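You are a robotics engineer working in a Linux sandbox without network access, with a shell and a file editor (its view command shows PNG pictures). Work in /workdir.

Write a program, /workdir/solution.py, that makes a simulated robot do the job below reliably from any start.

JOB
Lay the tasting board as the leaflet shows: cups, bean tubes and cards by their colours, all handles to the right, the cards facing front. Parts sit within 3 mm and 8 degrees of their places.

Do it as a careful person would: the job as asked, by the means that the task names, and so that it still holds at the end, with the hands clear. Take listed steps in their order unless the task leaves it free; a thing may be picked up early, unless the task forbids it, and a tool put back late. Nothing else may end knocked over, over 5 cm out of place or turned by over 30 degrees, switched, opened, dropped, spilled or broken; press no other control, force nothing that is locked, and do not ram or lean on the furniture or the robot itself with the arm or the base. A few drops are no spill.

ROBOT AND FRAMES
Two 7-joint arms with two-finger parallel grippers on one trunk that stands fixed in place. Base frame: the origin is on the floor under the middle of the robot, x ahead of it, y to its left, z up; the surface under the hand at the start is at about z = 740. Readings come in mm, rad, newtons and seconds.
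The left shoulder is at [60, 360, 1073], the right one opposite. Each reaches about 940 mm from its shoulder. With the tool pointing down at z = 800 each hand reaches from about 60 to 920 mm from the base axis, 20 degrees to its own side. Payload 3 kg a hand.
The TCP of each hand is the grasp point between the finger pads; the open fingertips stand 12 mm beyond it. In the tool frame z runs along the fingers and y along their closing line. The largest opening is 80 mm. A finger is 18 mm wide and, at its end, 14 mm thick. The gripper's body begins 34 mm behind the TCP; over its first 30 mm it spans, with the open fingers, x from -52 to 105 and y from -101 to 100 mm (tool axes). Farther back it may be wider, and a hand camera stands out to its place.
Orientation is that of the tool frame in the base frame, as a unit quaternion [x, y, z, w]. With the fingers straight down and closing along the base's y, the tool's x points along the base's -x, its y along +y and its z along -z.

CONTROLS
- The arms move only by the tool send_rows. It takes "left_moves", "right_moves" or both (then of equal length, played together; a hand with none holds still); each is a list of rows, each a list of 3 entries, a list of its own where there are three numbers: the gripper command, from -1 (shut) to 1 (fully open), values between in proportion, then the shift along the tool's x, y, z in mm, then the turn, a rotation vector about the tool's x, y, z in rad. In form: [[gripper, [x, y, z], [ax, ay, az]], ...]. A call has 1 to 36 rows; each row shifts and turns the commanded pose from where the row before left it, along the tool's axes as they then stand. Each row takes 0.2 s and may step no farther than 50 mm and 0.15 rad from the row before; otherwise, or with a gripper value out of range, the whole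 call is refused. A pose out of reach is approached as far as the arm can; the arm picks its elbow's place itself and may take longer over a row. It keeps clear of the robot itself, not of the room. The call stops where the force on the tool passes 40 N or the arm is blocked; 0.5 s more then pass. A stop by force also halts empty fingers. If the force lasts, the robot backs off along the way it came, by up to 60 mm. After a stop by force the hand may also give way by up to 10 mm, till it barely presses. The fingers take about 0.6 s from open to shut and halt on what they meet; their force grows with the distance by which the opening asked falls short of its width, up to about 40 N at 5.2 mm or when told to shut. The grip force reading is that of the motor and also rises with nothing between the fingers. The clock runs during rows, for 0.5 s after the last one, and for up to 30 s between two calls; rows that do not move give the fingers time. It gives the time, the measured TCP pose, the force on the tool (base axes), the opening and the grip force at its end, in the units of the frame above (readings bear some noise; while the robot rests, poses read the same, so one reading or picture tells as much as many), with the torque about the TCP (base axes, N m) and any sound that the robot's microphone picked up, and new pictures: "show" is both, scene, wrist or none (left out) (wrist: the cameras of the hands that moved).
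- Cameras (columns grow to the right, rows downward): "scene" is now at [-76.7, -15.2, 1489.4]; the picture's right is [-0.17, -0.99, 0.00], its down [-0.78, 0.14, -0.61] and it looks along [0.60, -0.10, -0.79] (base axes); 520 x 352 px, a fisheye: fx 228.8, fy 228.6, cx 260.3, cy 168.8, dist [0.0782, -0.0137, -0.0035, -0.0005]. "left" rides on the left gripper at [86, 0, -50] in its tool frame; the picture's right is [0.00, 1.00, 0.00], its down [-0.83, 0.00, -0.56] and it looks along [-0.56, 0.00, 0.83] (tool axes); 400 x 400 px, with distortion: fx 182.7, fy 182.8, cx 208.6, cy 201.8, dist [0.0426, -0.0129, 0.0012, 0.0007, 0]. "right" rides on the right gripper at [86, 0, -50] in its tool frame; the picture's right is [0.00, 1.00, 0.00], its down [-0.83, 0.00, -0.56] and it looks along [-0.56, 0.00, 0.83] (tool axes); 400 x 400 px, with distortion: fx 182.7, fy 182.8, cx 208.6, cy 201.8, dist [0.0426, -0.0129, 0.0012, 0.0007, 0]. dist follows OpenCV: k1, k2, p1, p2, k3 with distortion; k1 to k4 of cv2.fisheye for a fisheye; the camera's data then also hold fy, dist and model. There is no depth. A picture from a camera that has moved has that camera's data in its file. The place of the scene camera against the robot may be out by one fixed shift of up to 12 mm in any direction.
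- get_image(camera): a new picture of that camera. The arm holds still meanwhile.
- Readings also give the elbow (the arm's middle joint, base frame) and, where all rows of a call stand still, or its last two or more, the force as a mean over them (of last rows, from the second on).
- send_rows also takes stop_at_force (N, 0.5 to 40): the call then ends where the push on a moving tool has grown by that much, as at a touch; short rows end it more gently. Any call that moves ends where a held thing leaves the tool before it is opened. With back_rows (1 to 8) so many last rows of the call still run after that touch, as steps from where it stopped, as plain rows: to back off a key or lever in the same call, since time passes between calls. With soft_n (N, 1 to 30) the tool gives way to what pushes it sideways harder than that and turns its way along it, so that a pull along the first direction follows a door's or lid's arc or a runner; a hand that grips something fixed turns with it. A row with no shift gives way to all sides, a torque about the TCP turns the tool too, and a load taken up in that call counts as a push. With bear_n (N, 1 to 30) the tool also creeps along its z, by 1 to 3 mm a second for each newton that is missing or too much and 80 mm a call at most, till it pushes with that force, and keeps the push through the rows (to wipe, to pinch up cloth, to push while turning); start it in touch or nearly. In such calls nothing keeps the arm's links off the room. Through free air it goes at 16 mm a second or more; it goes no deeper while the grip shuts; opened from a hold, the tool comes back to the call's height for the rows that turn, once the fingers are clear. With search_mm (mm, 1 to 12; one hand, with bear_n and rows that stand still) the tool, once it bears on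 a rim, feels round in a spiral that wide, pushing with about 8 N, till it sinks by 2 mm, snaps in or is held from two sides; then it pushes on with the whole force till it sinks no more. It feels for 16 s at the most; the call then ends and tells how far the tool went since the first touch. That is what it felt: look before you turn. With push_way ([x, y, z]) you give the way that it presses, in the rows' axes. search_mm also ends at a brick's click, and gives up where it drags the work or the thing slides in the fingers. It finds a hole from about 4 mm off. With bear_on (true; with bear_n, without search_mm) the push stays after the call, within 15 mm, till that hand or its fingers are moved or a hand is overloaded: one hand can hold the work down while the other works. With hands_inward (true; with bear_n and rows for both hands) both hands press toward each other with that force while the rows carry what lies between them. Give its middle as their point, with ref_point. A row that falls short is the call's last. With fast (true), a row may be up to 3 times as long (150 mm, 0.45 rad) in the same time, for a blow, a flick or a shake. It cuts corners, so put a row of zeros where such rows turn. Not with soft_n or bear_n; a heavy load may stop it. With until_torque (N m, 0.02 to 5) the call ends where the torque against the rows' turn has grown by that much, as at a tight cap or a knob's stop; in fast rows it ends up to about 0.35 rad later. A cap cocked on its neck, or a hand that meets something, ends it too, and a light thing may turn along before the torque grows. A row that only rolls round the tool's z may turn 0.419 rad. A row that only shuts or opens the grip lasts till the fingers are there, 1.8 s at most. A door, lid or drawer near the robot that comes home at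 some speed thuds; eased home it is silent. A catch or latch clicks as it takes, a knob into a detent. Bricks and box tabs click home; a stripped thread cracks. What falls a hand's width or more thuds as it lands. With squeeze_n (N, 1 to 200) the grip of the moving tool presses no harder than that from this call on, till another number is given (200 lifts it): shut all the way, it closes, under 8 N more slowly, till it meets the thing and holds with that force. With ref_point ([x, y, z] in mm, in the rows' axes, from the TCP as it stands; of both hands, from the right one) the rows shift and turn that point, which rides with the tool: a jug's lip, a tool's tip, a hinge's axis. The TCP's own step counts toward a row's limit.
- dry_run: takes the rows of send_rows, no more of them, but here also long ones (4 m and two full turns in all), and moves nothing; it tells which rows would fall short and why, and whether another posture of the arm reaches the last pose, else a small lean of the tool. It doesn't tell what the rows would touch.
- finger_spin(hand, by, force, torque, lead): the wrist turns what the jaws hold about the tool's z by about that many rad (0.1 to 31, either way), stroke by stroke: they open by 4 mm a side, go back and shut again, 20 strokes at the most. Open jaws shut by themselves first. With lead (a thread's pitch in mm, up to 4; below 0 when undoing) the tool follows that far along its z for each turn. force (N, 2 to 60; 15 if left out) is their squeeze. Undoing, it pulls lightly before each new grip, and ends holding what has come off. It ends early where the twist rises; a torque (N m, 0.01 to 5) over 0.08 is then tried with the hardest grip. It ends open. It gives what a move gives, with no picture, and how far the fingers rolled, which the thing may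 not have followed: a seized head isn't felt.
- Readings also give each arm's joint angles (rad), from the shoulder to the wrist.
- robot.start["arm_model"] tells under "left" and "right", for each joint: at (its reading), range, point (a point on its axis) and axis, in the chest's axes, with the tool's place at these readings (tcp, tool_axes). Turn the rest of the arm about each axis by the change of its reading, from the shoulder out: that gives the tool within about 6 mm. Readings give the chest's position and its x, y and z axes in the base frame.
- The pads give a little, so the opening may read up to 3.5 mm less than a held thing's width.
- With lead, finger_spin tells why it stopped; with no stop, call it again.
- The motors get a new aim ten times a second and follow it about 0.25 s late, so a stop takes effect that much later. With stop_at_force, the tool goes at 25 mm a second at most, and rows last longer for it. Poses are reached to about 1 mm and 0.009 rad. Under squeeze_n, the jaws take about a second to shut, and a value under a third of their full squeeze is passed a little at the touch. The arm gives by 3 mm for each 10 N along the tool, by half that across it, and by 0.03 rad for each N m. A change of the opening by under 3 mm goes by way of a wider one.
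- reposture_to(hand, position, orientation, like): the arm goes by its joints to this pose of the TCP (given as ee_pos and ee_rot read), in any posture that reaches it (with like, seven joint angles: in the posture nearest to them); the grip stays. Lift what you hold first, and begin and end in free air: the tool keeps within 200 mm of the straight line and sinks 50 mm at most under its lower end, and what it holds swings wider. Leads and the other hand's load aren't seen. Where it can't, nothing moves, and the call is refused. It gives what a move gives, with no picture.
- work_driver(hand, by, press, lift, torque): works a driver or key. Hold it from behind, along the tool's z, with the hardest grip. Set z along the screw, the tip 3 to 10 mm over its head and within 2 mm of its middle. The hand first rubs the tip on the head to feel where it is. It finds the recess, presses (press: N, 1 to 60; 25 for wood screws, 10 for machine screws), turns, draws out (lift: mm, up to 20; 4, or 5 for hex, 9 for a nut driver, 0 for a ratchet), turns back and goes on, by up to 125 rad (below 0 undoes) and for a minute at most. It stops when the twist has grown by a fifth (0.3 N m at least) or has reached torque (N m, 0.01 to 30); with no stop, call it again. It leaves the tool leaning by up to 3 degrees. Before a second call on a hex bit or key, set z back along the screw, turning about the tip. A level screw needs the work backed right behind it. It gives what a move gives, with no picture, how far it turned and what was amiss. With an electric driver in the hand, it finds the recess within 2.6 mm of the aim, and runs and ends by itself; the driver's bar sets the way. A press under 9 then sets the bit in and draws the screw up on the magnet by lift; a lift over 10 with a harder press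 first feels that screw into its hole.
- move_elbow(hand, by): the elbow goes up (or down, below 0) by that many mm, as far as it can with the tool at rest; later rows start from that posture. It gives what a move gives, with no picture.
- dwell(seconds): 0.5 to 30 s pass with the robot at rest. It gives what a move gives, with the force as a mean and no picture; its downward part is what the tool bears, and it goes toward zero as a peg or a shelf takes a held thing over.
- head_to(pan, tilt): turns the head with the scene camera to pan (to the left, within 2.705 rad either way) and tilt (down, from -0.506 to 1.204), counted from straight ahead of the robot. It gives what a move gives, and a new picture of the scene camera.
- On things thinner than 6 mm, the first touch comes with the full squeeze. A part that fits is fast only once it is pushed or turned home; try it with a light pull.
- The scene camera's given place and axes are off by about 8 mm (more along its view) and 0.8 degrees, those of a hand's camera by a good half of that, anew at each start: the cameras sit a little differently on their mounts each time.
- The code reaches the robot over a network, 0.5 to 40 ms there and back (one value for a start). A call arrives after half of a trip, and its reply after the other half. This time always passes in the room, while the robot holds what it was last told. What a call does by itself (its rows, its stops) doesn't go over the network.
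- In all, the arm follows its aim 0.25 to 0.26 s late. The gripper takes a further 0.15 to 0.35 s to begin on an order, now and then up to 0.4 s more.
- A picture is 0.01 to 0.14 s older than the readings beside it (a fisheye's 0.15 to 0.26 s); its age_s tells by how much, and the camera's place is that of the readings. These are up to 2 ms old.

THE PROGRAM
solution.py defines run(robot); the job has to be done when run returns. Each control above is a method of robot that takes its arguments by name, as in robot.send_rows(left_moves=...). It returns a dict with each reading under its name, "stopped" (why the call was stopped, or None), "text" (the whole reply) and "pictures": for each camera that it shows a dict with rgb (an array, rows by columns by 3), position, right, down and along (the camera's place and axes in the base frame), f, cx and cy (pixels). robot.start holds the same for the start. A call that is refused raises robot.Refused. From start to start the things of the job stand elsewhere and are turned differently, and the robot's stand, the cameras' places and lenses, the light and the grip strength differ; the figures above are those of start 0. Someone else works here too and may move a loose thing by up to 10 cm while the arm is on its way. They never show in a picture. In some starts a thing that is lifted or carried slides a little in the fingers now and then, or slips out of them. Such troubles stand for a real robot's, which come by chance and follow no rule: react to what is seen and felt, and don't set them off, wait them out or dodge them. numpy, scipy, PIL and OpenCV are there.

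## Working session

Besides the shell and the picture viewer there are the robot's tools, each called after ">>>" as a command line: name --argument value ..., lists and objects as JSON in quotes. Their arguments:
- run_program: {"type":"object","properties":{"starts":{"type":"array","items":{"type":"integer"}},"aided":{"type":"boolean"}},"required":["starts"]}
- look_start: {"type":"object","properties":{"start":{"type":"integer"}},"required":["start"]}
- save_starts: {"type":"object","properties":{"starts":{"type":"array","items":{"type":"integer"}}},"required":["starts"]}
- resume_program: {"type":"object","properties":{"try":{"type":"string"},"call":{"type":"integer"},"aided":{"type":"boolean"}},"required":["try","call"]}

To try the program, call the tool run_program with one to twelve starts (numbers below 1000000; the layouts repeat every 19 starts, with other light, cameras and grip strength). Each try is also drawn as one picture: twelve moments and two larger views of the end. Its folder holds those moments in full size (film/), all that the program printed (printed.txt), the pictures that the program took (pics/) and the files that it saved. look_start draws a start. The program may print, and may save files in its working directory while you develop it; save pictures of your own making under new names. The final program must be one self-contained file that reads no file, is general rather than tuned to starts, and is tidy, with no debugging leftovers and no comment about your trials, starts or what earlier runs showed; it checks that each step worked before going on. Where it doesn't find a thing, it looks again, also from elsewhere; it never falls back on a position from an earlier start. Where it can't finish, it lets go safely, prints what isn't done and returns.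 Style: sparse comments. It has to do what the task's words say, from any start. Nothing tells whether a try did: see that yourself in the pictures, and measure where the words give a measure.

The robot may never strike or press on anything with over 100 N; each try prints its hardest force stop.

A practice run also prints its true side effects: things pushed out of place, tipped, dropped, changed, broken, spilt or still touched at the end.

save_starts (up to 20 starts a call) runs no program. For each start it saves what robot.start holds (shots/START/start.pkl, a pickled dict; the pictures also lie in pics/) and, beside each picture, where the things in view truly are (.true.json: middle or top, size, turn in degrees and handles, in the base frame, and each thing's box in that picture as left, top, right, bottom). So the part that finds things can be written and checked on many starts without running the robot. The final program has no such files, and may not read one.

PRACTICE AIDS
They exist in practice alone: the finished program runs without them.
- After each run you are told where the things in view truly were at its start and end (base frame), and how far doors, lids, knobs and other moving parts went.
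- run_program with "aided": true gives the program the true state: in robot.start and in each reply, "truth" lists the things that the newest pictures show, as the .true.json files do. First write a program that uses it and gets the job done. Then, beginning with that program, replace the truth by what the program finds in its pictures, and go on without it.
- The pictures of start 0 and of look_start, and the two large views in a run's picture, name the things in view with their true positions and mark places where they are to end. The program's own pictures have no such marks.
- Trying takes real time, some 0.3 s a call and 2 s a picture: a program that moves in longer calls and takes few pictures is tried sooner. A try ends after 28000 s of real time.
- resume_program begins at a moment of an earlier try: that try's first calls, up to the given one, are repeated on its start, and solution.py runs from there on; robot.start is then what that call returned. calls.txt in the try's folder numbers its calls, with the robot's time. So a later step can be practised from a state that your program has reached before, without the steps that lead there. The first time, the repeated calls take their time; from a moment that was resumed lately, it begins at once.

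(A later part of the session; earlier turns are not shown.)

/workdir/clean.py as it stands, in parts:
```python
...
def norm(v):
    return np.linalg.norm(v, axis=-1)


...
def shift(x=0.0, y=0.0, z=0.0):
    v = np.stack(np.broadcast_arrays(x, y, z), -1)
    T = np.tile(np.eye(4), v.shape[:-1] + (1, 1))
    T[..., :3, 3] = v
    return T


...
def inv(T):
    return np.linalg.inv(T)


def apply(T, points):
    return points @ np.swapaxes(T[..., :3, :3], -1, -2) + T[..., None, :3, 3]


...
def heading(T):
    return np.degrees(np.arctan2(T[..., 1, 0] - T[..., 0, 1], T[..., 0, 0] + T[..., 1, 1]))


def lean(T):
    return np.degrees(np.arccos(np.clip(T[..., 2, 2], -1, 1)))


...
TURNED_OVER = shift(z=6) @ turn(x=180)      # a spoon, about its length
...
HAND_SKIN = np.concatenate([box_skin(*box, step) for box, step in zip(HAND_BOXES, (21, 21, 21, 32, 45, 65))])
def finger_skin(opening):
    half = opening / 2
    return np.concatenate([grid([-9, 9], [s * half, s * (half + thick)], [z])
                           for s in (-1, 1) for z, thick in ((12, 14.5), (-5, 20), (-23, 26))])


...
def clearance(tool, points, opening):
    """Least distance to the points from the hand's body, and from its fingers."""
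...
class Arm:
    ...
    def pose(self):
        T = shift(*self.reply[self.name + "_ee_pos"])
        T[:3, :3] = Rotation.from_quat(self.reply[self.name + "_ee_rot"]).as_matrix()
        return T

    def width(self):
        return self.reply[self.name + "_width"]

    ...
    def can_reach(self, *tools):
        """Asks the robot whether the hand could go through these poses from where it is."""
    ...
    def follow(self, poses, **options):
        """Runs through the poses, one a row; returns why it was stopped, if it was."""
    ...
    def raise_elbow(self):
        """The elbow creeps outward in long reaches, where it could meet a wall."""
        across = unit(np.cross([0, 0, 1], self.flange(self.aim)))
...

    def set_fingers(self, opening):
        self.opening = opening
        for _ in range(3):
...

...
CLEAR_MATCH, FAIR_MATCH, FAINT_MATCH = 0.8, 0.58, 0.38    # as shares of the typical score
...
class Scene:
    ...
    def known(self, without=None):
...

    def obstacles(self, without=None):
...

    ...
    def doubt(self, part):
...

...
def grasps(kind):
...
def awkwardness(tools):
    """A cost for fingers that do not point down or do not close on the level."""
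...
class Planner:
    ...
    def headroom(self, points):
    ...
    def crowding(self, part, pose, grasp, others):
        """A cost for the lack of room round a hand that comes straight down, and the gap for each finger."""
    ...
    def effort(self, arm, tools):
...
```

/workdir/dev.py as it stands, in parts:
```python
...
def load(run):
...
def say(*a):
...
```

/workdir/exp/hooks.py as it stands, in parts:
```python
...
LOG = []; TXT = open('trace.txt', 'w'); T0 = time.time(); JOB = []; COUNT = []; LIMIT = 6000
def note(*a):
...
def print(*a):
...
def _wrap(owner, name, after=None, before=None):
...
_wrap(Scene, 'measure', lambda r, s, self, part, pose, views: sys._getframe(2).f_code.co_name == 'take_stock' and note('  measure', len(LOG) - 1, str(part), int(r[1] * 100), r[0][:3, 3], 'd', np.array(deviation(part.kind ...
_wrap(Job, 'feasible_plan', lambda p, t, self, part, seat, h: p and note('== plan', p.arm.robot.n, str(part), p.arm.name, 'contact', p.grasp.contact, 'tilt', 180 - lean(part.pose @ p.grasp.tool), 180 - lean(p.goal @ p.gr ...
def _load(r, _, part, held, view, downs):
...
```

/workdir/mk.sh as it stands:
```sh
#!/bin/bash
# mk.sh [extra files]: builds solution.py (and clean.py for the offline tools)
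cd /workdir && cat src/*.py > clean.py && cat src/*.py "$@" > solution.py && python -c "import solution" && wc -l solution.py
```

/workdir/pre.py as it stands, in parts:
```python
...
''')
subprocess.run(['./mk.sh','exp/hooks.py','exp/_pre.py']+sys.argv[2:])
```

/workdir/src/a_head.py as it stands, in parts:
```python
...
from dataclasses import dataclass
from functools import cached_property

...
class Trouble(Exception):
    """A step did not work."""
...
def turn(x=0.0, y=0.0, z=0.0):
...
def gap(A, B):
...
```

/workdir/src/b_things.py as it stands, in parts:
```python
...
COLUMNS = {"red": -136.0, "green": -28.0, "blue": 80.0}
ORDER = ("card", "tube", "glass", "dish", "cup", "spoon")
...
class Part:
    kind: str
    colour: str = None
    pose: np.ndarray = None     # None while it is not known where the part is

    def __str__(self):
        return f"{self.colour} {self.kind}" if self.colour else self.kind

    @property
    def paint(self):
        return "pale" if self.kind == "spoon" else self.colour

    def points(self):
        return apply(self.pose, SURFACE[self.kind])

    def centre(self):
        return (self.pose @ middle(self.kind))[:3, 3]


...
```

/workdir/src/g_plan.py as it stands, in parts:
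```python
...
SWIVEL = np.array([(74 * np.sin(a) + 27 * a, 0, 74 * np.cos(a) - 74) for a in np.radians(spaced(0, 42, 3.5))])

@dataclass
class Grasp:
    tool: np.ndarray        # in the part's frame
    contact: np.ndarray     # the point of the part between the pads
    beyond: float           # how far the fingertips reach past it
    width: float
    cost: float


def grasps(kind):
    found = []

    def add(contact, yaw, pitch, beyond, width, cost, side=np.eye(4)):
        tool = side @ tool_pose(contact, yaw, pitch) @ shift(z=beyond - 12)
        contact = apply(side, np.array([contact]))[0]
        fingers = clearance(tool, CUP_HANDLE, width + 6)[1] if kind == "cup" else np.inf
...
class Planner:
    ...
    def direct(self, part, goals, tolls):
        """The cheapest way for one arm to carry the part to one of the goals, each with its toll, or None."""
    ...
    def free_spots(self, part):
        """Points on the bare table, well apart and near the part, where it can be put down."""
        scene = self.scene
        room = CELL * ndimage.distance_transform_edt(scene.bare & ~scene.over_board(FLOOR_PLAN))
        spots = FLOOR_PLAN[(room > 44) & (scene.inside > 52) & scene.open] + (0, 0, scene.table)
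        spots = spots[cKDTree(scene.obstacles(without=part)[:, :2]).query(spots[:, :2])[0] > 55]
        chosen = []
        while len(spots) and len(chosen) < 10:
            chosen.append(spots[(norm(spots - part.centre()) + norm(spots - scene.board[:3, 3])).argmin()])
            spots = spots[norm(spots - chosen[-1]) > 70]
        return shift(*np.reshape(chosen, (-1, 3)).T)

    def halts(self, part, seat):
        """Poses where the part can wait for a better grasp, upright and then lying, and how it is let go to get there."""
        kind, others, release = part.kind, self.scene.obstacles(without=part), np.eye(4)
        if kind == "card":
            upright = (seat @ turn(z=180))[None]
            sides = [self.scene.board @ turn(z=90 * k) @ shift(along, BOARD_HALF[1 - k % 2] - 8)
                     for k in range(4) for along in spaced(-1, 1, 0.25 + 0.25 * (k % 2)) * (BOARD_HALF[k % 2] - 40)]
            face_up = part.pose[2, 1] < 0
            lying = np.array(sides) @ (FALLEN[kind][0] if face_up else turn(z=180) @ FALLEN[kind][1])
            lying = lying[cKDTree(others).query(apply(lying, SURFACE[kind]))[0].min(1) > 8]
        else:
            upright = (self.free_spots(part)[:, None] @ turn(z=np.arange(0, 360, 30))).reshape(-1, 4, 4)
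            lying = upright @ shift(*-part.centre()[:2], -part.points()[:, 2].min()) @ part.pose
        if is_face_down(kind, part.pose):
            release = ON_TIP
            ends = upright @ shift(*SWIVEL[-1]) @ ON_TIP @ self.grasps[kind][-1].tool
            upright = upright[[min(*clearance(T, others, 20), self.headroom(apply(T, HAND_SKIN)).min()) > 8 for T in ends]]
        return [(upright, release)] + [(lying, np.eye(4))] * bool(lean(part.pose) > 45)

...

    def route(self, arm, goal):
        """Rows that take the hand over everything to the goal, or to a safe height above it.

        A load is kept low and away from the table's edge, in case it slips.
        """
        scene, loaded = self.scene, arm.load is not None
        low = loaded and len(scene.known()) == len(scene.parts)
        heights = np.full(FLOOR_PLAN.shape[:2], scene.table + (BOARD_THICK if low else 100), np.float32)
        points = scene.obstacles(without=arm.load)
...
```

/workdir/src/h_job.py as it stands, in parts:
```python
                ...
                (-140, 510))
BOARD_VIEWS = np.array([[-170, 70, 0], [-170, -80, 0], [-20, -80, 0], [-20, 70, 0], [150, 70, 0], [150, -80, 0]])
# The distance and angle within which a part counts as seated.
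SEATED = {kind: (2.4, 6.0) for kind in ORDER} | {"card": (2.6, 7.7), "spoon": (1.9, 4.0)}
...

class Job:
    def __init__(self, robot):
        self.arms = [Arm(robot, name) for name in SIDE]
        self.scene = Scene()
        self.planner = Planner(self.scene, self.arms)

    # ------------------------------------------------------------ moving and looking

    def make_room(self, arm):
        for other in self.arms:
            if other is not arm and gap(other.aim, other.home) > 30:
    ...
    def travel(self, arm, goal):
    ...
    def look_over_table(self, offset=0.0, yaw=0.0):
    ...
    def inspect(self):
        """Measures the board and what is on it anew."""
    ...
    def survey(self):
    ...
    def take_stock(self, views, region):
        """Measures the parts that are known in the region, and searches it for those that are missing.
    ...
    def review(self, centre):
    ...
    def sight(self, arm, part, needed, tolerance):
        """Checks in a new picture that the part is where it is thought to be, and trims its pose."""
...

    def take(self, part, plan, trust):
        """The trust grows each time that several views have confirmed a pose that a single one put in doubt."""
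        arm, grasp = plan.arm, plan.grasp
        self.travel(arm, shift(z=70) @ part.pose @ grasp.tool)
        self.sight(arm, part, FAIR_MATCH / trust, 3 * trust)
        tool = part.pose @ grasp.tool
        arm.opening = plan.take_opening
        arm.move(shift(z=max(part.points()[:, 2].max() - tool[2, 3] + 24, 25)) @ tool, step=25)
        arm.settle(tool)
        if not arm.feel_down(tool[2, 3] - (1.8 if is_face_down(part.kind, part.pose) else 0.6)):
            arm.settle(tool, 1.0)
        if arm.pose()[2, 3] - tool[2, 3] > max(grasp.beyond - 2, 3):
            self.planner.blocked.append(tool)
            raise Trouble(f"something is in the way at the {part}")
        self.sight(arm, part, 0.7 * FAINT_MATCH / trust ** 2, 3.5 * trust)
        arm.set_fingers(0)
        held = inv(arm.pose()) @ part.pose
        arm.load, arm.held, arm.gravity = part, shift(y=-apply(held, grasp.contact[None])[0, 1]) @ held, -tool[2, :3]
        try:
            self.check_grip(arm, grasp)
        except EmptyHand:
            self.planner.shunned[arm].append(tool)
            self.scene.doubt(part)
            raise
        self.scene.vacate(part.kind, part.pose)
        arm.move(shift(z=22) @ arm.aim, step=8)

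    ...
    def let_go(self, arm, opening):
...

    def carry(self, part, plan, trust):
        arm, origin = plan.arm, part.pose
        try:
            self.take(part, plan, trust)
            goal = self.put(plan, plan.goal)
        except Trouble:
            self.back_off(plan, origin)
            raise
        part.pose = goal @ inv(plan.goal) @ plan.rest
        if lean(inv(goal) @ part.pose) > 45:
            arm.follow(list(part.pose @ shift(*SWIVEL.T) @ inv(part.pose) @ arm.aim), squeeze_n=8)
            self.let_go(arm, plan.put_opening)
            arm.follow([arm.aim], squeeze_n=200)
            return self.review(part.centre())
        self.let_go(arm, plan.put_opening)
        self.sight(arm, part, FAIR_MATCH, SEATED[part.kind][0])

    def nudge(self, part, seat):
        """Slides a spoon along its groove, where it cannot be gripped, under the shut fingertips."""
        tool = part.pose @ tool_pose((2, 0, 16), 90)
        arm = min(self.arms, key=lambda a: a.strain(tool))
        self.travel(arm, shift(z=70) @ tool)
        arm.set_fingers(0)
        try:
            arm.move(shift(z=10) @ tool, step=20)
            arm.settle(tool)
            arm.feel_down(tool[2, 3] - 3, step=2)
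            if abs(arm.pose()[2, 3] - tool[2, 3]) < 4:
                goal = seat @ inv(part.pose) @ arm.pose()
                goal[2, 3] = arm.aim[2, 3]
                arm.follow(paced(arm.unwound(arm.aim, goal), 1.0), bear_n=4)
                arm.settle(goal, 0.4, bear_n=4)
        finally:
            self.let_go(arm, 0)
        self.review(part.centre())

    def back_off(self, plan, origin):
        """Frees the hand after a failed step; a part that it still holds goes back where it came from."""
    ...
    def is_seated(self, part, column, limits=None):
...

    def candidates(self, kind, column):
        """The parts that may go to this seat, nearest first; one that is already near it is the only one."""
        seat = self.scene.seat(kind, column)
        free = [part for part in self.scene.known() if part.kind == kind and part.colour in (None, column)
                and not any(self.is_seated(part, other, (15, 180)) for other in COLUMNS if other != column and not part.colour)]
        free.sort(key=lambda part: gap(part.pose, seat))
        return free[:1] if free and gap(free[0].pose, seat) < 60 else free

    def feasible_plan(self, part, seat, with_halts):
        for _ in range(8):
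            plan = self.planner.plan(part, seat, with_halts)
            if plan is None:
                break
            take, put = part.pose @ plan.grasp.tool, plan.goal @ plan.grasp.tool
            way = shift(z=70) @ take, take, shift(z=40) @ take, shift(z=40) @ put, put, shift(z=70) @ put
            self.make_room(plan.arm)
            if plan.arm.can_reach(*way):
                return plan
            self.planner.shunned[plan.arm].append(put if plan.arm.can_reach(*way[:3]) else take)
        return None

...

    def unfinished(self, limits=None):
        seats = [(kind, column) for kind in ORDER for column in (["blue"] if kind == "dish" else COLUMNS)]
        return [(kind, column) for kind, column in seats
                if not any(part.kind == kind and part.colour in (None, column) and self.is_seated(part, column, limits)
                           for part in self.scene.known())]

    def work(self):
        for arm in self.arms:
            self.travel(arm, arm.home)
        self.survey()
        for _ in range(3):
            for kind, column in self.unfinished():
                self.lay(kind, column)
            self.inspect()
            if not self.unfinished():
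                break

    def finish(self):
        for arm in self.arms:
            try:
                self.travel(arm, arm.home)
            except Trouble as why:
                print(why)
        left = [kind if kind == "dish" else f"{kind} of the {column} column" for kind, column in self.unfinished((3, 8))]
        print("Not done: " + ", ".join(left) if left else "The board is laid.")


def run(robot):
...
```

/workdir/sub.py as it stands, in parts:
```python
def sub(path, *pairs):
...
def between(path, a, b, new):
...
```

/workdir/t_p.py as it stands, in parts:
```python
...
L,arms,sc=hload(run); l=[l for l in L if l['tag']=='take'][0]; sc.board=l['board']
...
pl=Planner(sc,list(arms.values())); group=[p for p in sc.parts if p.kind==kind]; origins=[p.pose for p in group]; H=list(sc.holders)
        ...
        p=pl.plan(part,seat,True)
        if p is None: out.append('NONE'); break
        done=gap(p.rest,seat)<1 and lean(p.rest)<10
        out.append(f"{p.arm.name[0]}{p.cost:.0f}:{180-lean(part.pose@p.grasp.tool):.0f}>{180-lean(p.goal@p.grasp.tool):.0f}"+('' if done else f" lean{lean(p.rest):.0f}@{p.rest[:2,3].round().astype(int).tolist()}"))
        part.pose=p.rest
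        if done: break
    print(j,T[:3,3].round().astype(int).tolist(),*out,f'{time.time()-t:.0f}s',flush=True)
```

```bash
cd /workdir; export OMP_NUM_THREADS=1; cat > t_p2.py <<'E'
import re
src=open('t_p.py').read()
src=src.replace("if p is None: out.append('NONE'); break","""if p is None:
            out.append('NONE')
            oth=sc.obstacles(without=part)
            for g in pl.grasps[kind]:
                tool=part.pose@g.tool
                if not np.isfinite(awkwardness(tool)): continue
                body,fing=np.min([clearance(shift(z=up)@tool,oth,g.width) for up in (0,25)],0)
                skin=apply(tool,HAND_SKIN); tips=apply(tool,finger_skin(g.width+8))
                say('   ',g.contact,180-lean(tool),'body',body,'fing',fing,'head',pl.headroom(skin).min(),pl.headroom(tips).min(),'crowd',pl.crowding(part,part.pose,g,oth)[0],[pl.effort(a,tool[None])[0].round(1).item() for a in pl.arms])
            say('local',(inv(sc.board)@part.pose)[:3,3],heading(inv(sc.board)@part.pose@TURNED_OVER))
            break""")
exec(src)
E
python t_p2.py 026_start27 spoon 6 | cut -c1-150; python t_p2.py 026_start30 spoon 5 | cut -c1-150
```

```text
2 [409, -365, 754] r4:0>0 lean180@[432, -540] r4:25>62 lean0@[432, -540] r3:0>6 0s
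    [-8.0, -0.0, 3.8] 0.0 body 3.9 fing 0.0 head 45.9 -1.1 crowd inf [0.6, 0.0]
    [4.0, -0.0, 3.8] 0.0 body 0.0 fing 0.0 head 45.9 -1.1 crowd inf [0.6, 0.0]
    [16.0, -0.0, 3.8] 0.0 body 0.0 fing 0.0 head 45.9 -1.1 crowd inf [0.6, 0.0]
    [26.0, -0.0, 3.8] 0.0 body 0.0 fing 3.2 head 45.9 -1.1 crowd inf [0.6, 0.0]
    [32.0, -0.0, 3.8] 0.0 body 0.0 fing 6.5 head 45.9 -1.1 crowd inf [0.6, 0.0]
    [37.0, -0.0, 3.8] 0.0 body 0.0 fing 8.3 head 45.9 -1.1 crowd inf [0.6, 0.0]
    [-32.5, -0.0, 1.5] 0.0 body 3.9 fing 0.0 head 45.9 -1.1 crowd inf [0.6, 0.0]
    [-8.0, -0.0, 3.8] 0.0 body 0.0 fing 0.0 head 45.9 -1.1 crowd inf [0.6, 0.0]
    [4.0, -0.0, 3.8] 0.0 body 1.8 fing 0.0 head 45.9 -1.1 crowd inf [0.6, 0.0]
    [16.0, -0.0, 3.8] 0.0 body 3.9 fing 0.0 head 45.9 -1.1 crowd inf [0.6, 0.0]
    [26.0, -0.0, 3.8] 0.0 body 3.9 fing 3.2 head 45.9 -1.1 crowd inf [0.6, 0.0]
    [32.0, -0.0, 3.8] 0.0 body 0.0 fing 6.5 head 45.9 -1.1 crowd inf [0.6, 0.0]
    [37.0, -0.0, 3.8] 0.0 body 0.0 fing 8.3 head 45.9 -1.1 crowd inf [0.6, 0.0]
    [-32.5, -0.0, 1.5] 0.0 body 0.0 fing 0.0 head 45.9 -1.1 crowd inf [0.6, 0.0]
    [21.0, -0.0, -0.3] 25.0 body 0.0 fing 3.1 head 18.4 -0.5 crowd inf [0.9, 0.3]
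local [131.1, -32.1, 6.0] 100.1
1 [463, -187, 770] NONE 0s
0 [518, -196, 770] r7:25>62 lean0@[336, -120] l3:0>6 0s
0 [543, -346, 754] r3:0>0 lean180@[716, -416] r9:25>62 lean0@[716, -484] r4:0>6 0s
2 [441, -181, 770] r4:25>62 lean0@[336, -132] r2:0>6 0s
    [-8.0, -0.0, 3.8] 0.0 body 0.0 fing 0.0 head 45.9 -1.1 crowd inf [0.5, 0.0]
    [4.0, -0.0, 3.8] 0.0 body 0.0 fing 0.0 head 45.9 -1.1 crowd inf [0.5, 0.0]
    [16.0, -0.0, 3.8] 0.0 body 0.0 fing 0.0 head 45.9 -1.1 crowd inf [0.5, 0.0]
    [26.0, -0.0, 3.8] 0.0 body 0.0 fing 0.0 head 45.9 -1.1 crowd inf [0.5, 0.0]
    [32.0, -0.0, 3.8] 0.0 body 0.0 fing 0.0 head 45.9 -1.1 crowd inf [0.5, 0.0]
    [37.0, -0.0, 3.8] 0.0 body 2.3 fing 0.0 head 45.9 -1.1 crowd inf [0.5, 0.0]
    [-32.5, -0.0, 1.5] 0.0 body 0.0 fing 0.0 head 45.9 -1.1 crowd inf [0.4, 0.0]
    [-8.0, -0.0, 3.8] 0.0 body 0.0 fing 0.0 head 45.9 -1.1 crowd inf [0.5, 0.0]
    [4.0, -0.0, 3.8] 0.0 body 0.0 fing 0.0 head 45.9 -1.1 crowd inf [0.5, 0.0]
    [16.0, -0.0, 3.8] 0.0 body 0.0 fing 0.0 head 45.9 -1.1 crowd inf [0.5, 0.0]
    [26.0, -0.0, 3.8] 0.0 body 0.0 fing 0.0 head 45.9 -1.1 crowd inf [0.5, 0.0]
    [32.0, -0.0, 3.8] 0.0 body 0.0 fing 0.0 head 45.9 -1.1 crowd inf [0.5, 0.0]
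    [37.0, -0.0, 3.8] 0.0 body 0.0 fing 0.0 head 45.9 -1.1 crowd inf [0.5, 0.0]
    [-32.5, -0.0, 1.5] 0.0 body 0.0 fing 0.0 head 45.9 -1.1 crowd inf [0.4, 0.0]
    [21.0, -0.0, -0.3] 25.0 body 0.0 fing 0.0 head 18.4 -0.5 crowd inf [0.8, 0.3]
local [82.5, 25.8, 6.0] -79.6
0 [520, -138, 770] NONE 0s
2 [552, -405, 755] r3:0>0 lean180@[508, -576] r4:25>62 lean0@[508, -576] r3:0>6 0s
    [-8.0, -0.0, 3.8] 0.0 body 3.9 fing 0.0 head 45.9 -1.1 crowd inf [inf, 0.0]
    [4.0, -0.0, 3.8] 0.0 body 3.9 fing 0.0 head 45.9 -1.1 crowd inf [inf, 0.0]
    [16.0, -0.0, 3.8] 0.0 body 0.0 fing 0.0 head 45.9 -1.1 crowd inf [inf, 0.0]
    [26.0, -0.0, 3.8] 0.0 body 0.0 fing 0.0 head 45.9 -1.1 crowd inf [inf, 0.0]
    [32.0, -0.0, 3.8] 0.0 body 0.0 fing 0.0 head 45.9 -1.1 crowd inf [inf, 0.0]
    [37.0, -0.0, 3.8] 0.0 body 0.0 fing 1.4 head 45.9 -1.1 crowd inf [inf, 0.0]
    [-32.5, -0.0, 1.5] 0.0 body 5.5 fing 0.0 head 45.9 -1.1 crowd inf [inf, 0.0]
    [-8.0, -0.0, 3.8] 0.0 body 0.0 fing 0.0 head 45.9 -1.1 crowd inf [inf, 0.1]
    [4.0, -0.0, 3.8] 0.0 body 0.0 fing 0.0 head 45.9 -1.1 crowd inf [inf, 0.1]
    [16.0, -0.0, 3.8] 0.0 body 0.2 fing 0.0 head 45.9 -1.1 crowd inf [inf, 0.1]
    [26.0, -0.0, 3.8] 0.0 body 3.9 fing 0.0 head 45.9 -1.1 crowd inf [inf, 0.1]
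    [32.0, -0.0, 3.8] 0.0 body 3.9 fing 0.0 head 45.9 -1.1 crowd inf [inf, 0.1]
    [37.0, -0.0, 3.8] 0.0 body 3.9 fing 1.4 head 45.9 -1.1 crowd inf [inf, 0.1]
    [-32.5, -0.0, 1.5] 0.0 body 0.0 fing 0.0 head 45.9 -1.1 crowd inf [inf, 0.1]
    [21.0, -0.0, -0.3] 25.0 body 0.0 fing 0.0 head 10.4 -0.5 crowd inf [inf, 0.5]
local [133.7, -45.3, 6.0] 101.3
1 [616, -227, 771] NONE 0s
    [-8.0, -0.0, 3.8] 0.0 body 0.0 fing 6.0 head 45.9 -1.1 crowd inf [0.4, 1.9]
    [4.0, -0.0, 3.8] 0.0 body 0.0 fing 0.0 head 45.9 -1.1 crowd inf [0.5, 1.9]
    [16.0, -0.0, 3.8] 0.0 body 0.0 fing 0.0 head 45.9 -1.1 crowd inf [0.6, 1.8]
    [26.0, -0.0, 3.8] 0.0 body 0.0 fing 0.0 head 45.9 -1.1 crowd inf [0.7, 1.7]
    [32.0, -0.0, 3.8] 0.0 body 0.0 fing 0.0 head 45.9 -1.1 crowd inf [0.8, 1.7]
    [37.0, -0.0, 3.8] 0.0 body 0.0 fing 0.0 head 45.9 -1.1 crowd inf [0.8, 1.7]
    [-32.5, -0.0, 1.5] 0.0 body 0.0 fing 0.0 head 45.9 -1.1 crowd inf [0.3, 2.1]
    [-8.0, -0.0, 3.8] 0.0 body 0.0 fing 6.0 head 45.9 -1.1 crowd inf [2.2, 0.0]
    [4.0, -0.0, 3.8] 0.0 body 0.0 fing 0.0 head 45.9 -1.1 crowd inf [2.3, 0.0]
    [16.0, -0.0, 3.8] 0.0 body 0.0 fing 0.0 head 45.9 -1.1 crowd inf [2.4, 0.0]
    [26.0, -0.0, 3.8] 0.0 body 0.0 fing 0.0 head 45.9 -1.1 crowd inf [2.6, 0.0]
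    [32.0, -0.0, 3.8] 0.0 body 0.0 fing 0.0 head 45.9 -1.1 crowd inf [2.7, 0.0]
    [37.0, -0.0, 3.8] 0.0 body 0.0 fing 0.0 head 45.9 -1.1 crowd inf [2.8, 0.0]
    [-32.5, -0.0, 1.5] 0.0 body 0.0 fing 0.0 head 45.9 -1.1 crowd inf [2.0, 0.0]
    [21.0, -0.0, -0.3] 25.0 body 0.0 fing 0.0 head 10.4 -0.5 crowd inf [inf, 0.3]
local [38.5, -38.2, 6.0] -9.2
0 [625, -132, 771] NONE 0s
    [-8.0, -0.0, 3.8] 0.0 body 0.0 fing 0.0 head 45.9 -1.1 crowd inf [inf, 0.0]
    [4.0, -0.0, 3.8] 0.0 body 0.0 fing 0.0 head 45.9 -1.1 crowd inf [inf, 0.0]
    [16.0, -0.0, 3.8] 0.0 body 0.0 fing 6.6 head 45.9 -1.1 crowd inf [inf, 0.0]
    [26.0, -0.0, 3.8] 0.0 body 0.0 fing 15.5 head 45.9 -1.1 crowd inf [inf, 0.0]
    [32.0, -0.0, 3.8] 0.0 body 0.0 fing 21.3 head 45.9 -1.1 crowd inf [inf, 0.0]
    [37.0, -0.0, 3.8] 0.0 body 0.0 fing 23.0 head 45.9 -1.1 crowd inf [inf, 0.0]
    [-32.5, -0.0, 1.5] 0.0 body 0.0 fing 0.0 head 45.9 -1.1 crowd inf [inf, 0.0]
    [-8.0, -0.0, 3.8] 0.0 body 0.0 fing 0.0 head 45.9 -1.1 crowd inf [inf, 0.0]
    [4.0, -0.0, 3.8] 0.0 body 0.0 fing 0.0 head 45.9 -1.1 crowd inf [inf, 0.0]
    [16.0, -0.0, 3.8] 0.0 body 0.0 fing 6.6 head 45.9 -1.1 crowd inf [inf, 0.0]
    [26.0, -0.0, 3.8] 0.0 body 0.0 fing 15.5 head 45.9 -1.1 crowd inf [inf, 0.0]
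    [32.0, -0.0, 3.8] 0.0 body 0.0 fing 21.3 head 45.9 -1.1 crowd inf [inf, 0.0]
    [37.0, -0.0, 3.8] 0.0 body 0.0 fing 23.0 head 45.9 -1.1 crowd inf [inf, 0.0]
    [-32.5, -0.0, 1.5] 0.0 body 0.0 fing 0.0 head 45.9 -1.1 crowd inf [inf, 0.0]
    [21.0, -0.0, -0.3] 25.0 body 0.1 fing 18.6 head 26.4 -0.5 crowd inf [inf, 0.3]
local [143.8, 11.3, 6.0] 51.3
0 [672, -239, 771] NONE 0s
    [-8.0, -0.0, 3.8] 0.0 body 23.0 fing 0.2 head 45.9 -1.1 crowd inf [inf, 0.0]
    [4.0, -0.0, 3.8] 0.0 body 23.0 fing 0.0 head 45.9 -1.1 crowd inf [inf, 0.0]
    [16.0, -0.0, 3.8] 0.0 body 23.0 fing 0.0 head 45.9 -1.1 crowd inf [inf, 0.0]
    [26.0, -0.0, 3.8] 0.0 body 23.0 fing 0.0 head 45.9 -1.1 crowd inf [inf, 0.0]
    [32.0, -0.0, 3.8] 0.0 body 23.0 fing 0.0 head 45.9 -1.1 crowd inf [inf, 0.0]
    [37.0, -0.0, 3.8] 0.0 body 23.0 fing 0.0 head 45.9 -1.1 crowd inf [inf, 0.0]
    [-32.5, -0.0, 1.5] 0.0 body 23.0 fing 0.0 head 45.9 -1.1 crowd inf [inf, 0.0]
    [-8.0, -0.0, 3.8] 0.0 body 23.0 fing 0.2 head 42.9 -1.1 crowd inf [inf, 0.3]
    [4.0, -0.0, 3.8] 0.0 body 23.0 fing 0.0 head 42.9 -1.1 crowd inf [inf, 0.3]
    [16.0, -0.0, 3.8] 0.0 body 23.0 fing 0.0 head 42.9 -1.1 crowd inf [inf, 0.4]
    [26.0, -0.0, 3.8] 0.0 body 23.0 fing 0.0 head 42.9 -1.1 crowd inf [inf, 0.4]
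    [32.0, -0.0, 3.8] 0.0 body 23.0 fing 0.0 head 42.9 -1.1 crowd inf [inf, 0.4]
    [37.0, -0.0, 3.8] 0.0 body 23.0 fing 0.0 head 42.9 -1.1 crowd inf [inf, 0.4]
    [-32.5, -0.0, 1.5] 0.0 body 23.0 fing 0.0 head 45.9 -1.1 crowd inf [inf, 0.2]
    [21.0, -0.0, -0.3] 25.0 body 23.0 fing 0.0 head -5.6 -0.5 crowd inf [inf, 1.0]
local [299.7, 80.5, -10.0] 174.1
0 [738, -396, 755] NONE 0s
```

```bash
cd /workdir; export OMP_NUM_THREADS=1; cat > e1.py <<'E'
from sub import *
sub('src/g_plan.py',
'''        return shift(*np.reshape(chosen, (-1, 3)).T)

    def halts(self, part, seat):''',
'''        return (shift(*np.reshape(chosen, (-1, 3)).T)[:, None] @ turn(z=np.arange(0, 360, 30))).reshape(-1, 4, 4)

    def halts(self, part, seat):''',
'''        """Points on the bare table, well apart and near the part, where it can be put down."""''',
'''        """Upright poses on the bare table, at spots well apart and near the part."""''',
'''            upright = (self.free_spots(part)[:, None] @ turn(z=np.arange(0, 360, 30))).reshape(-1, 4, 4)
''','''            upright = self.free_spots(part)
''',
'''    def route(self, arm, goal):''',
'''    def aside(self, part):
        """A carry that takes the part out of the way as it stands or lies, or None."""
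        if part.kind == "card" and lean(part.pose) < 45:
            return None
        halts, _ = self.halts(part, part.pose)[-1]
        return self.direct(part, halts[gap(halts, part.pose) > 120], 0.0)

    def blockers(self, part):
        """The fewest parts that have to make way for a grasp of this one."""
        near = [other for other in self.scene.known(part) if gap(other.pose, part.pose) < 220]
        groups = [[other for other in near if np.isinf(self.crowding(part, part.pose, grasp, other.points())[0])]
                  for grasp in self.grasps[part.kind]
                  if any(np.isfinite(self.effort(arm, part.pose @ grasp.tool)) for arm in self.arms)
                  and np.isfinite(self.crowding(part, part.pose, grasp, self.scene.fixtures)[0])]
        return min(groups, key=lambda group: sum({"card": 99, "tube": 2}.get(other.kind, 1) for other in group), default=[])

    def route(self, arm, goal):''')
between('src/h_job.py','    def feasible_plan(','    def unfinished(','''    def feasible(self, part, propose):
        """The first proposed plan that the arm can follow, or None."""
        for _ in range(8):
            plan = propose(part)
            if plan is None:
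                break
            take, put = part.pose @ plan.grasp.tool, plan.goal @ plan.grasp.tool
            way = shift(z=70) @ take, take, shift(z=40) @ take, shift(z=40) @ put, put, shift(z=70) @ put
            self.make_room(plan.arm)
            if plan.arm.can_reach(*way):
                return plan
            self.planner.shunned[plan.arm].append(put if plan.arm.can_reach(*way[:3]) else take)
        return None

    def choose(self, parts, seat):
        """The first of the parts that can go straight to the seat, else the first that can get there at all."""
        for with_halts, part in itertools.product((False, True)[len(parts) == 1:], parts):
            plan = self.feasible(part, partial(self.planner.plan, seat=seat, with_halts=with_halts))
            if plan is not None and (with_halts or plan.cost < 9):
                return part, plan
        return parts[0], None

    def dig_out(self, part):
        """Sets aside the parts that keep the hand from this one, and then the part itself."""
        for other in self.planner.blockers(part) + [part]:
            plan = self.feasible(other, self.planner.aside)
            if plan is None:
                raise Trouble(f"no way was found to move the {other}")
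            self.carry(other, plan)

    def advance(self, place):
        """Takes one step towards filling the place."""
        scene, seat = self.scene, self.scene.seat(place.kind, place.column)
        parts = self.candidates(place)
        if not parts:
            place.searches += 1
            return self.take_stock(self.look_over_table(*((-35, -25), (50, 25))[place.searches % 2]), scene.open)
        part = parts[0]
        if part.kind == "spoon" and self.is_seated(part, place.column, (7, 9)) and part.points()[:, 2].max() < seat[2, 3] + 7.5:
            return self.nudge(part, seat)
        part, plan = self.choose(parts, seat)
        if plan is not None:
            self.carry(part, plan)
        elif scene.holders:
            scene.holders.clear()
        else:
            place.tries += 3
            self.dig_out(part)

''')
between('src/h_job.py','    def unfinished(','    def finish(','''    def unfinished(self, limits=None):
        return [place for place in self.places if not any(
            place.takes(part) and self.is_seated(part, place.column, limits) for part in self.scene.known())]

    def work(self):
        for arm in self.arms:
            self.travel(arm, arm.home)
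        self.survey()
        for _ in range(3):
            for place in self.places:
                place.tries = place.searches = 0
            while place := next((place for place in self.unfinished() if place.tries < 14 and place.searches < 3), None):
                place.tries += 1
                try:
                    self.advance(place)
                except Trouble as why:
                    print(why)
                    if isinstance(why, SeatMissed):
                        self.inspect()
            self.inspect()
            if not self.unfinished():
                break

''')
sub('src/h_job.py',
'''        left = [kind if kind == "dish" else f"{kind} of the {column} column" for kind, column in self.unfinished((3, 8))]''',
'''        left = [f"{place.kind} of the {place.column} column" for place in self.unfinished((3, 8))]''',
'''class Job:
    def __init__(self, robot):
''','''@dataclass
class Place:
    kind: str
    column: str
    tries: int = 0
    searches: int = 0

    def takes(self, part):
        return part.kind == self.kind and part.colour in (None, self.column)


class Job:
    def __init__(self, robot):
        self.places = [Place(kind, column) for kind in ORDER for column in (["blue"] if kind == "dish" else COLUMNS)]
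''',
'''    def candidates(self, kind, column):
        """The parts that may go to this seat, nearest first; one that is already near it is the only one."""
        seat = self.scene.seat(kind, column)
        free = [part for part in self.scene.known() if part.kind == kind and part.colour in (None, column)
                and not any(self.is_seated(part, other, (15, 180)) for other in COLUMNS if other != column and not part.colour)]
''','''    def candidates(self, place):
        """The parts that may go to this place, nearest first; one that is already near it is the only one."""
        seat = self.scene.seat(place.kind, place.column)
        free = [part for part in self.scene.known() if place.takes(part) and not any(
            other is not place and other.takes(part) and self.is_seated(part, other.column, (15, 180)) for other in self.places)]
''',
'''    def take(self, part, plan, trust):
        """The trust grows each time that several views have confirmed a pose that a single one put in doubt."""
        arm, grasp = plan.arm, plan.grasp
''','''    def take(self, part, plan):
        arm, grasp, trust = plan.arm, plan.grasp, part.trust
''')
between('src/h_job.py','    def carry(','    def nudge(','''    def carry(self, part, plan):
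        arm, origin = plan.arm, part.pose
        try:
            self.take(part, plan)
            goal = self.put(plan, plan.goal)
            part.pose, part.trust = goal @ inv(plan.goal) @ plan.rest, 1.0
            if lean(inv(goal) @ part.pose) > 45:
                return self.topple(part, plan)
            self.let_go(arm, plan.put_opening)
            self.sight(arm, part, FAIR_MATCH, SEATED[part.kind][0])
        except Trouble:
            self.back_off(plan, origin)
            self.review(part.centre())
            part.trust = 1.6 * part.trust if part.pose is not None and gap(part.pose, origin) < 2.5 else 1.0
            raise

    def topple(self, part, plan):
        """Lets a spoon that stands on its tip swivel in a light grip until it falls face up."""
        arm = plan.arm
        try:
            arm.follow(list(part.pose @ shift(*SWIVEL.T) @ inv(part.pose) @ arm.aim), squeeze_n=8)
            self.let_go(arm, plan.put_opening)
        finally:
            arm.follow([arm.aim], squeeze_n=200)
        self.review(part.centre())

''')
sub('src/b_things.py','''    pose: np.ndarray = None     # None while it is not known where the part is
''','''    pose: np.ndarray = None     # None while it is not known where the part is
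    trust: float = 1.0          # grows each time that several views confirm a pose that a single one put in doubt
''')
sub('src/a_head.py','from functools import cached_property','from functools import cached_property, partial')
sub('exp/hooks.py',"""_wrap(Job, 'feasible_plan', lambda p, t, self, part, seat, h: p and note(""","""_wrap(Job, 'dig_out', None, lambda self, part: note('== DIG', str(part), [str(o) for o in self.planner.blockers(part)]))
_wrap(Job, 'feasible', lambda p, t, self, part, propose: p and note(""",
"""'seat' if gap(p.goal, seat) < 8 else 'HALT'""","""'seat' if min(gap(p.goal, self.scene.seat(part.kind, c)) for c in COLUMNS) < 8 else 'HALT', p.rest[:3, 3], lean(p.rest)""")
E
cp -r src old/src_030; python e1.py; ./mk.sh; cat sub.py; sed -n '/def back_off/,/def is_seated/p' src/h_job.py
```

```text
1749 solution.py
def sub(path, *pairs):
    s=open(path).read()
    for a,b in zip(pairs[::2],pairs[1::2]):
        assert s.count(a)==1,(path,a,s.count(a))
        s=s.replace(a,b)
    open(path,'w').write(s)
def between(path, a, b, new):
    s=open(path).read(); assert s.count(a)==1,(path,a); i=s.index(a); j=s.index(b,i+1) if b else len(s)
    open(path,'w').write(s[:i]+new+s[j:])
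    def back_off(self, plan, origin):
        """Frees the hand after a failed step; a part that it still holds goes back where it came from."""
        arm, part = plan.arm, plan.arm.load
        try:
            if part is not None:
                self.check_grip(arm, plan.grasp)
                self.planner.shunned[arm].append(plan.goal @ plan.grasp.tool)
                self.put(plan, origin)
        except Trouble as why:
            print(why)
            if arm.load is not None:
                arm.feel_down(arm.pose()[2, 3] + self.scene.table - lowest(part.kind, arm.pose() @ arm.held) - 5)
        if arm.load is not None:
            part.pose = arm.pose() @ arm.held
        if arm.opening < FULL_OPENING:
            self.let_go(arm, max(arm.opening, plan.put_opening))

    # ------------------------------------------------------------ laying the board

    def is_seated(self, part, column, limits=None):
```

```bash
cd /workdir; export OMP_NUM_THREADS=1; cat > e1.py <<'E'
from sub import *
sub('src/h_job.py','''            place.searches += 1
            return self.take_stock(self.look_over_table(*((-35, -25), (50, 25))[place.searches % 2]), scene.open)
''','''            place.searches += 1
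            if place.searches <= len(SEARCHES):
                self.take_stock(self.look_over_table(*SEARCHES[place.searches - 1]), scene.open)
            return
''',
'''            while place := next((place for place in self.unfinished() if place.tries < 14 and place.searches < 3), None):
''','''            while place := next(filter(Place.has_hope, self.unfinished()), None):
''',
'''        return part.kind == self.kind and part.colour in (None, self.column)
''','''        return part.kind == self.kind and part.colour in (None, self.column)

    def has_hope(self):
        return self.tries < 14 and self.searches <= len(SEARCHES)
''',
'''BOARD_VIEWS =''','''SEARCHES = ((50, 25), (-35, -25))   # offset and yaw of further surveys
BOARD_VIEWS =''')
E
python e1.py
cat > exp/flip2.py <<'E'

# flips a spoon face down for real by claiming that it is, then lets the job recover
def mischief(self):
    sc=self.scene; self.places=[p for p in self.places if p.kind in ('dish','spoon')]
    old=Job.advance; state=[]
    def advance(self,place):
        if place.kind=='spoon' and place.column not in state and place.column!='green':
            state.append(place.column); global fit_load
            part=self.candidates(place)[0]; seat=sc.seat('spoon',place.column)
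            self.carry(part,self.feasible(part,self.planner.aside))
            part.pose=part.pose@TURNED_OVER; keep=Job.sight,fit_load
            Job.sight=lambda *a:None; fit_load=lambda p,h,*a:h
            try:
                for _ in range(3):
                    _,plan=self.choose([part],seat); self.carry(part,plan)
                    if lean(plan.rest)<90: break
            finally: Job.sight,fit_load=keep
            note('FLIPPED',[(t['centre'],t['yaw'],t['tilt']) for t in LOG[-1]['truth'] if 'spoon' in t['name']])
            return
        old(self,place)
    Job.advance=advance
_wrap(Job,'topple',lambda r,s,self,part,plan: note('TOPPLED',[(t['centre'],t['yaw'],t['tilt']) for t in LOG[-1]['truth'] if 'spoon' in t['name']]))
E
cat > exp/drop.py <<'E'

# drops the load now and then
RNG=[]; DROPS=[]; CHANCE=dict(card=.16,tube=.16,glass=.12,dish=.2,cup=.16,spoon=.3)
_travel=Job.travel
def travel(self,arm,goal):
    if not RNG: RNG.append(np.random.default_rng(int(abs(arm.pose()[:3,3].sum())*1000)))
    rng=RNG[0]
    if arm.load is None or len(DROPS)>=3 or str(arm.load) in DROPS[-1:] or rng.random()>CHANCE[arm.load.kind]: return _travel(self,arm,goal)
    self.make_room(arm); arm.raise_elbow(); rows=self.planner.route(arm,goal); k=int(rng.integers(0,len(rows)))
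    rows=rows[:k+1]; arm.run(rows); DROPS.append(str(arm.load))
    note('!!DROP',str(arm.load),len(LOG),(arm.pose()@arm.held)[:3,3])
    arm.opening=min(arm.width()+8,80); arm.follow([arm.aim]*5); arm.set_fingers(0); raise Trouble('dropped')
Job.travel=travel
_wrap(Job,'review',lambda r,s,self,c: note('REVIEWED',[(t['name'],t['centre'],t['yaw'],t['tilt']) for t in LOG[-1]['truth'] or [] if norm(np.array(t['centre'])-c)<130 and t['tilt']>8]))
_wrap(Job,'topple',lambda r,s,self,part,plan: note('TOPPLED',[(t['centre'],t['yaw'],t['tilt']) for t in LOG[-1]['truth'] if 'spoon' in t['name']]))
E
./mk.sh; for r in 026_start33 026_start35 026_start27 026_start32; do ls runs/$r; done; python pre.py 026_start33,026_start35,026_start27,026_start32 exp/flip2.py
```

```text
1755 solution.py
calls.txt
film
film.png
log.pkl
pics
printed.txt
solution.py
trace.txt
calls.txt
film
film.png
log.pkl
pics
printed.txt
solution.py
trace.txt
calls.txt
film
film.png
log.pkl
pics
printed.txt
solution.py
trace.txt
calls.txt
film
film.png
log.pkl
pics
printed.txt
solution.py
trace.txt
1861 solution.py
```

>>> run_program --starts '[33,35,27,32]' --aided true

```text
start 33: the program ran to its end; ended at 498 s after 341 calls; force stops 0; side effects: none; picture: runs/031_start33/film.png
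truly, at the start (base frame, mm): tasting board middle [610.0, -40.0, 752.0], turned -90.0 degrees; red origin card middle [595.0, -311.0, 779.0], turned -93.0 degrees; red bean tube middle [701.0, -395.0, 791.0], turned -93.0 degrees; small water glass middle [448.0, -131.0, 776.0], turned 161.0 degrees; red tasting cup middle [682.0, 349.0, 774.0], turned -68.0 degrees; tasting spoon middle [475.0, -443.0, 759.0], turned -3.0 degrees; green origin card middle [715.0, -317.0, 779.0], turned -93.0 degrees; green bean tube middle [491.0, -385.0, 791.0], turned -93.0 degrees; small water glass middle [814.0, 217.0, 776.0], turned -65.0 degrees; green tasting cup middle [472.0, 366.0, 774.0], turned 143.0 degrees; tasting spoon middle [593.0, -449.0, 759.0], turned -3.0 degrees; blue origin card middle [475.0, -305.0, 779.0], turned -93.0 degrees; blue bean tube middle [596.0, -390.0, 791.0], turned -93.0 degrees; small water glass middle [444.0, 66.0, 776.0], turned 23.0 degrees; blue tasting cup middle [592.0, 347.0, 774.0], turned -53.0 degrees; tasting spoon middle [711.0, -455.0, 759.0], turned -3.0 degrees
truly, at the end (base frame, mm): tasting board middle [610.0, -40.0, 752.0], turned -90.0 degrees; red origin card middle [595.0, -311.0, 779.0], turned -93.0 degrees; red bean tube middle [701.0, -395.0, 791.0], turned -93.0 degrees; small water glass middle [448.0, -131.0, 776.0], turned 161.0 degrees; red tasting cup middle [682.0, 349.0, 774.0], turned -68.0 degrees; tasting spoon middle [522.0, -120.0, 764.0], turned -90.0 degrees; green origin card middle [715.0, -317.0, 779.0], turned -93.0 degrees; green bean tube middle [491.0, -385.0, 791.0], turned -93.0 degrees; small water glass middle [814.0, 217.0, 776.0], turned -65.0 degrees; green tasting cup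 middle [472.0, 366.0, 774.0], turned 143.0 degrees; tasting spoon middle [524.0, -11.0, 764.0], turned -90.0 degrees; blue origin card middle [475.0, -305.0, 779.0], turned -93.0 degrees; blue bean tube middle [596.0, -390.0, 791.0], turned -93.0 degrees; small water glass middle [444.0, 66.0, 776.0], turned 23.0 degrees; blue tasting cup middle [592.0, 347.0, 774.0], turned -53.0 degrees; tasting spoon middle [523.0, 96.0, 764.0], turned -90.0 degrees
the dish may not be where it should be
the spoon may not be where it should be
the spoon may not be where it should be
The board is laid.

start 35: the program crashed; ended at 195 s after 117 calls; force stops 0; side effects: none; picture: runs/031_start35/film.png
truly, at the start (base frame, mm): tasting board middle [560.0, 60.0, 752.0], turned -90.0 degrees; red origin card middle [517.0, -221.0, 779.0], turned -88.0 degrees; red bean tube middle [629.0, -297.0, 791.0], turned -88.0 degrees; small water glass middle [397.0, -37.0, 776.0], turned -150.0 degrees; red tasting cup middle [581.0, 456.0, 774.0], turned -69.0 degrees; tasting spoon middle [408.0, -362.0, 759.0], turned 2.0 degrees; green origin card middle [637.0, -217.0, 779.0], turned -88.0 degrees; green bean tube middle [419.0, -303.0, 791.0], turned -88.0 degrees; small water glass middle [376.0, 50.0, 776.0], turned 135.0 degrees; green tasting cup middle [380.0, 438.0, 774.0], turned -70.0 degrees; tasting spoon middle [526.0, -359.0, 759.0], turned 2.0 degrees; blue origin card middle [397.0, -225.0, 779.0], turned -88.0 degrees; blue bean tube middle [524.0, -300.0, 791.0], turned -88.0 degrees; small water glass middle [380.0, 246.0, 776.0], turned 148.0 degrees; blue tasting cup middle [491.0, 456.0, 774.0], turned -54.0 degrees; tasting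 spoon middle [644.0, -355.0, 759.0], turned 2.0 degrees
truly, at the end (base frame, mm): tasting board middle [560.0, 60.0, 752.0], turned -90.0 degrees; red origin card middle [517.0, -221.0, 779.0], turned -88.0 degrees; red bean tube middle [629.0, -297.0, 791.0], turned -88.0 degrees; small water glass middle [397.0, -37.0, 776.0], turned -150.0 degrees; red tasting cup middle [581.0, 456.0, 774.0], turned -69.0 degrees; tasting spoon middle [472.0, 89.0, 764.0], turned -91.0 degrees; green origin card middle [637.0, -217.0, 779.0], turned -88.0 degrees; green bean tube middle [419.0, -303.0, 791.0], turned -88.0 degrees; small water glass middle [376.0, 50.0, 776.0], turned 135.0 degrees; green tasting cup middle [380.0, 438.0, 774.0], turned -70.0 degrees; tasting spoon middle [389.0, -444.0, 743.0], turned 0.0 degrees; blue origin card middle [397.0, -225.0, 779.0], turned -88.0 degrees; blue bean tube middle [524.0, -300.0, 791.0], turned -88.0 degrees; small water glass middle [380.0, 246.0, 776.0], turned 148.0 degrees; blue tasting cup middle [491.0, 456.0, 774.0], turned -54.0 degrees; tasting spoon middle [473.0, 197.0, 764.0], turned -90.0 degrees
the spoon may not be where it should be
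Traceback (most recent call last):
  File "solution.py", line 1822, in run
    try: _run(Spy(robot))
         ~~~~^^^^^^^^^^^^
  File "solution.py", line 1752, in run
    job.work()
    ~~~~~~~~^^
  File "solution.py", line 1730, in work
    self.advance(place)
    ~~~~~~~~~~~~^^^^^^^
  File "solution.py", line 1848, in advance
    part=self.candidates(place)[0]; seat=sc.seat('spoon',place.column)
         ~~~~~~~~~~~~~~~~~~~~~~^^^
IndexError: list index out of range

start 27: the program crashed; ended at 50 s after 27 calls; force stops 0; side effects: none; picture: runs/031_start27/film.png
truly, at the start (base frame, mm): tasting board middle [494.0, -56.0, 752.0], turned -90.0 degrees; red origin card middle [490.0, -316.0, 779.0], turned -90.0 degrees; red bean tube middle [580.0, -412.0, 791.0], turned -126.0 degrees; small water glass middle [408.0, 230.0, 784.0], turned -35.0 degrees; red tasting cup middle [546.0, 353.0, 774.0], turned -68.0 degrees; green origin card middle [610.0, -316.0, 779.0], turned -90.0 degrees; green bean tube middle [390.0, -395.0, 791.0], turned -90.0 degrees; small water glass middle [337.0, -90.0, 776.0], turned 173.0 degrees; green tasting cup middle [357.0, 344.0, 774.0], turned -103.0 degrees; tasting spoon middle [495.0, -454.0, 759.0], turned 0.0 degrees; blue origin card middle [370.0, -316.0, 779.0], turned -90.0 degrees; blue bean tube middle [495.0, -395.0, 791.0], turned -90.0 degrees; small water glass middle [719.0, 216.0, 776.0], turned -127.0 degrees; blue tasting cup middle [456.0, 350.0, 774.0], turned -53.0 degrees; tasting spoon middle [613.0, -454.0, 759.0], turned 0.0 degrees; sugar cube pot middle [609.0, 253.0, 769.0], turned -88.0 degrees
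truly, at the end (base frame, mm): tasting board middle [494.0, -56.0, 752.0], turned -90.0 degrees; red origin card middle [490.0, -316.0, 779.0], turned -90.0 degrees; red bean tube middle [580.0, -412.0, 791.0], turned -126.0 degrees; small water glass middle [408.0, 230.0, 784.0], turned -35.0 degrees; red tasting cup middle [546.0, 353.0, 774.0], turned -68.0 degrees; tasting spoon middle [377.0, -454.0, 759.0], turned 0.0 degrees; green origin card middle [610.0, -316.0, 779.0], turned -90.0 degrees; green bean tube middle [390.0, -395.0, 791.0], turned -90.0 degrees; small water glass middle [337.0, -90.0, 776.0], turned 173.0 degrees; green tasting cup middle [357.0, 344.0, 774.0], turned -103.0 degrees; tasting spoon middle [495.0, -454.0, 759.0], turned 0.0 degrees; blue origin card middle [370.0, -316.0, 779.0], turned -90.0 degrees; blue bean tube middle [495.0, -395.0, 791.0], turned -90.0 degrees; small water glass middle [719.0, 216.0, 776.0], turned -127.0 degrees; blue tasting cup middle [456.0, 350.0, 774.0], turned -53.0 degrees; tasting spoon middle [613.0, -454.0, 759.0], turned 0.0 degrees
Traceback (most recent call last):
  File "solution.py", line 1822, in run
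    try: _run(Spy(robot))
         ~~~~^^^^^^^^^^^^
  File "solution.py", line 1752, in run
    job.work()
    ~~~~~~~~^^
  File "solution.py", line 1730, in work
    self.advance(place)
    ~~~~~~~~~~~~^^^^^^^
  File "solution.py", line 1849, in advance
    self.carry(part,self.feasible(part,self.planner.aside))
    ~~~~~~~~~~^^^^^^^^^^^^^^^^^^^^^^^^^^^^^^^^^^^^^^^^^^^^^
  File "solution.py", line 1591, in carry
    arm, origin = plan.arm, part.pose
                  ^^^^^^^^
AttributeError: 'NoneType' object has no attribute 'arm'

start 32: the program ran to its end; ended at 644 s after 403 calls; force stops 0; side effects: none; picture: runs/031_start32/film.png
truly, at the start (base frame, mm): tasting board middle [530.0, 118.0, 752.0], turned 98.0 degrees; red origin card middle [475.0, -164.0, 779.0], turned -93.0 degrees; red bean tube middle [581.0, -248.0, 791.0], turned -93.0 degrees; small water glass middle [334.0, 236.0, 776.0], turned -109.0 degrees; red tasting cup middle [560.0, 494.0, 774.0], turned -70.0 degrees; tasting spoon middle [356.0, -297.0, 759.0], turned -3.0 degrees; green origin card middle [595.0, -169.0, 779.0], turned -93.0 degrees; green bean tube middle [371.0, -238.0, 791.0], turned -93.0 degrees; small water glass middle [719.0, 493.0, 776.0], turned -139.0 degrees; green tasting cup middle [371.0, 494.0, 774.0], turned -105.0 degrees; tasting spoon middle [474.0, -302.0, 759.0], turned -3.0 degrees; blue origin card middle [355.0, -159.0, 779.0], turned -93.0 degrees; blue bean tube middle [476.0, -243.0, 791.0], turned -93.0 degrees; small water glass middle [343.0, 76.0, 776.0], turned 118.0 degrees; blue tasting cup middle [470.0, 495.0, 774.0], turned -55.0 degrees; tasting spoon middle [591.0, -307.0, 759.0], turned -3.0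 degrees
truly, at the end (base frame, mm): tasting board middle [530.0, 118.0, 752.0], turned 98.0 degrees; red origin card middle [476.0, -163.0, 779.0], turned -93.0 degrees; red bean tube middle [582.0, -248.0, 791.0], turned -93.0 degrees; small water glass middle [334.0, 236.0, 776.0], turned -109.0 degrees; red tasting cup middle [560.0, 494.0, 774.0], turned -70.0 degrees; tasting spoon middle [620.0, 101.0, 764.0], turned 99.0 degrees; green origin card middle [595.0, -169.0, 779.0], turned -93.0 degrees; green bean tube middle [372.0, -237.0, 791.0], turned -93.0 degrees; small water glass middle [719.0, 493.0, 776.0], turned -139.0 degrees; green tasting cup middle [371.0, 494.0, 774.0], turned -105.0 degrees; tasting spoon middle [634.0, -5.0, 764.0], turned 98.0 degrees; blue origin card middle [356.0, -157.0, 779.0], turned -93.0 degrees; blue bean tube middle [477.0, -242.0, 791.0], turned -93.0 degrees; small water glass middle [343.0, 76.0, 776.0], turned 118.0 degrees; blue tasting cup middle [470.0, 495.0, 774.0], turned -55.0 degrees; tasting spoon middle [606.0, 209.0, 763.0], turned 98.0 degrees
the spoon may not be where it should be
the spoon may not be where it should be
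no way was found to move the spoon
Not done: spoon of the blue column
```

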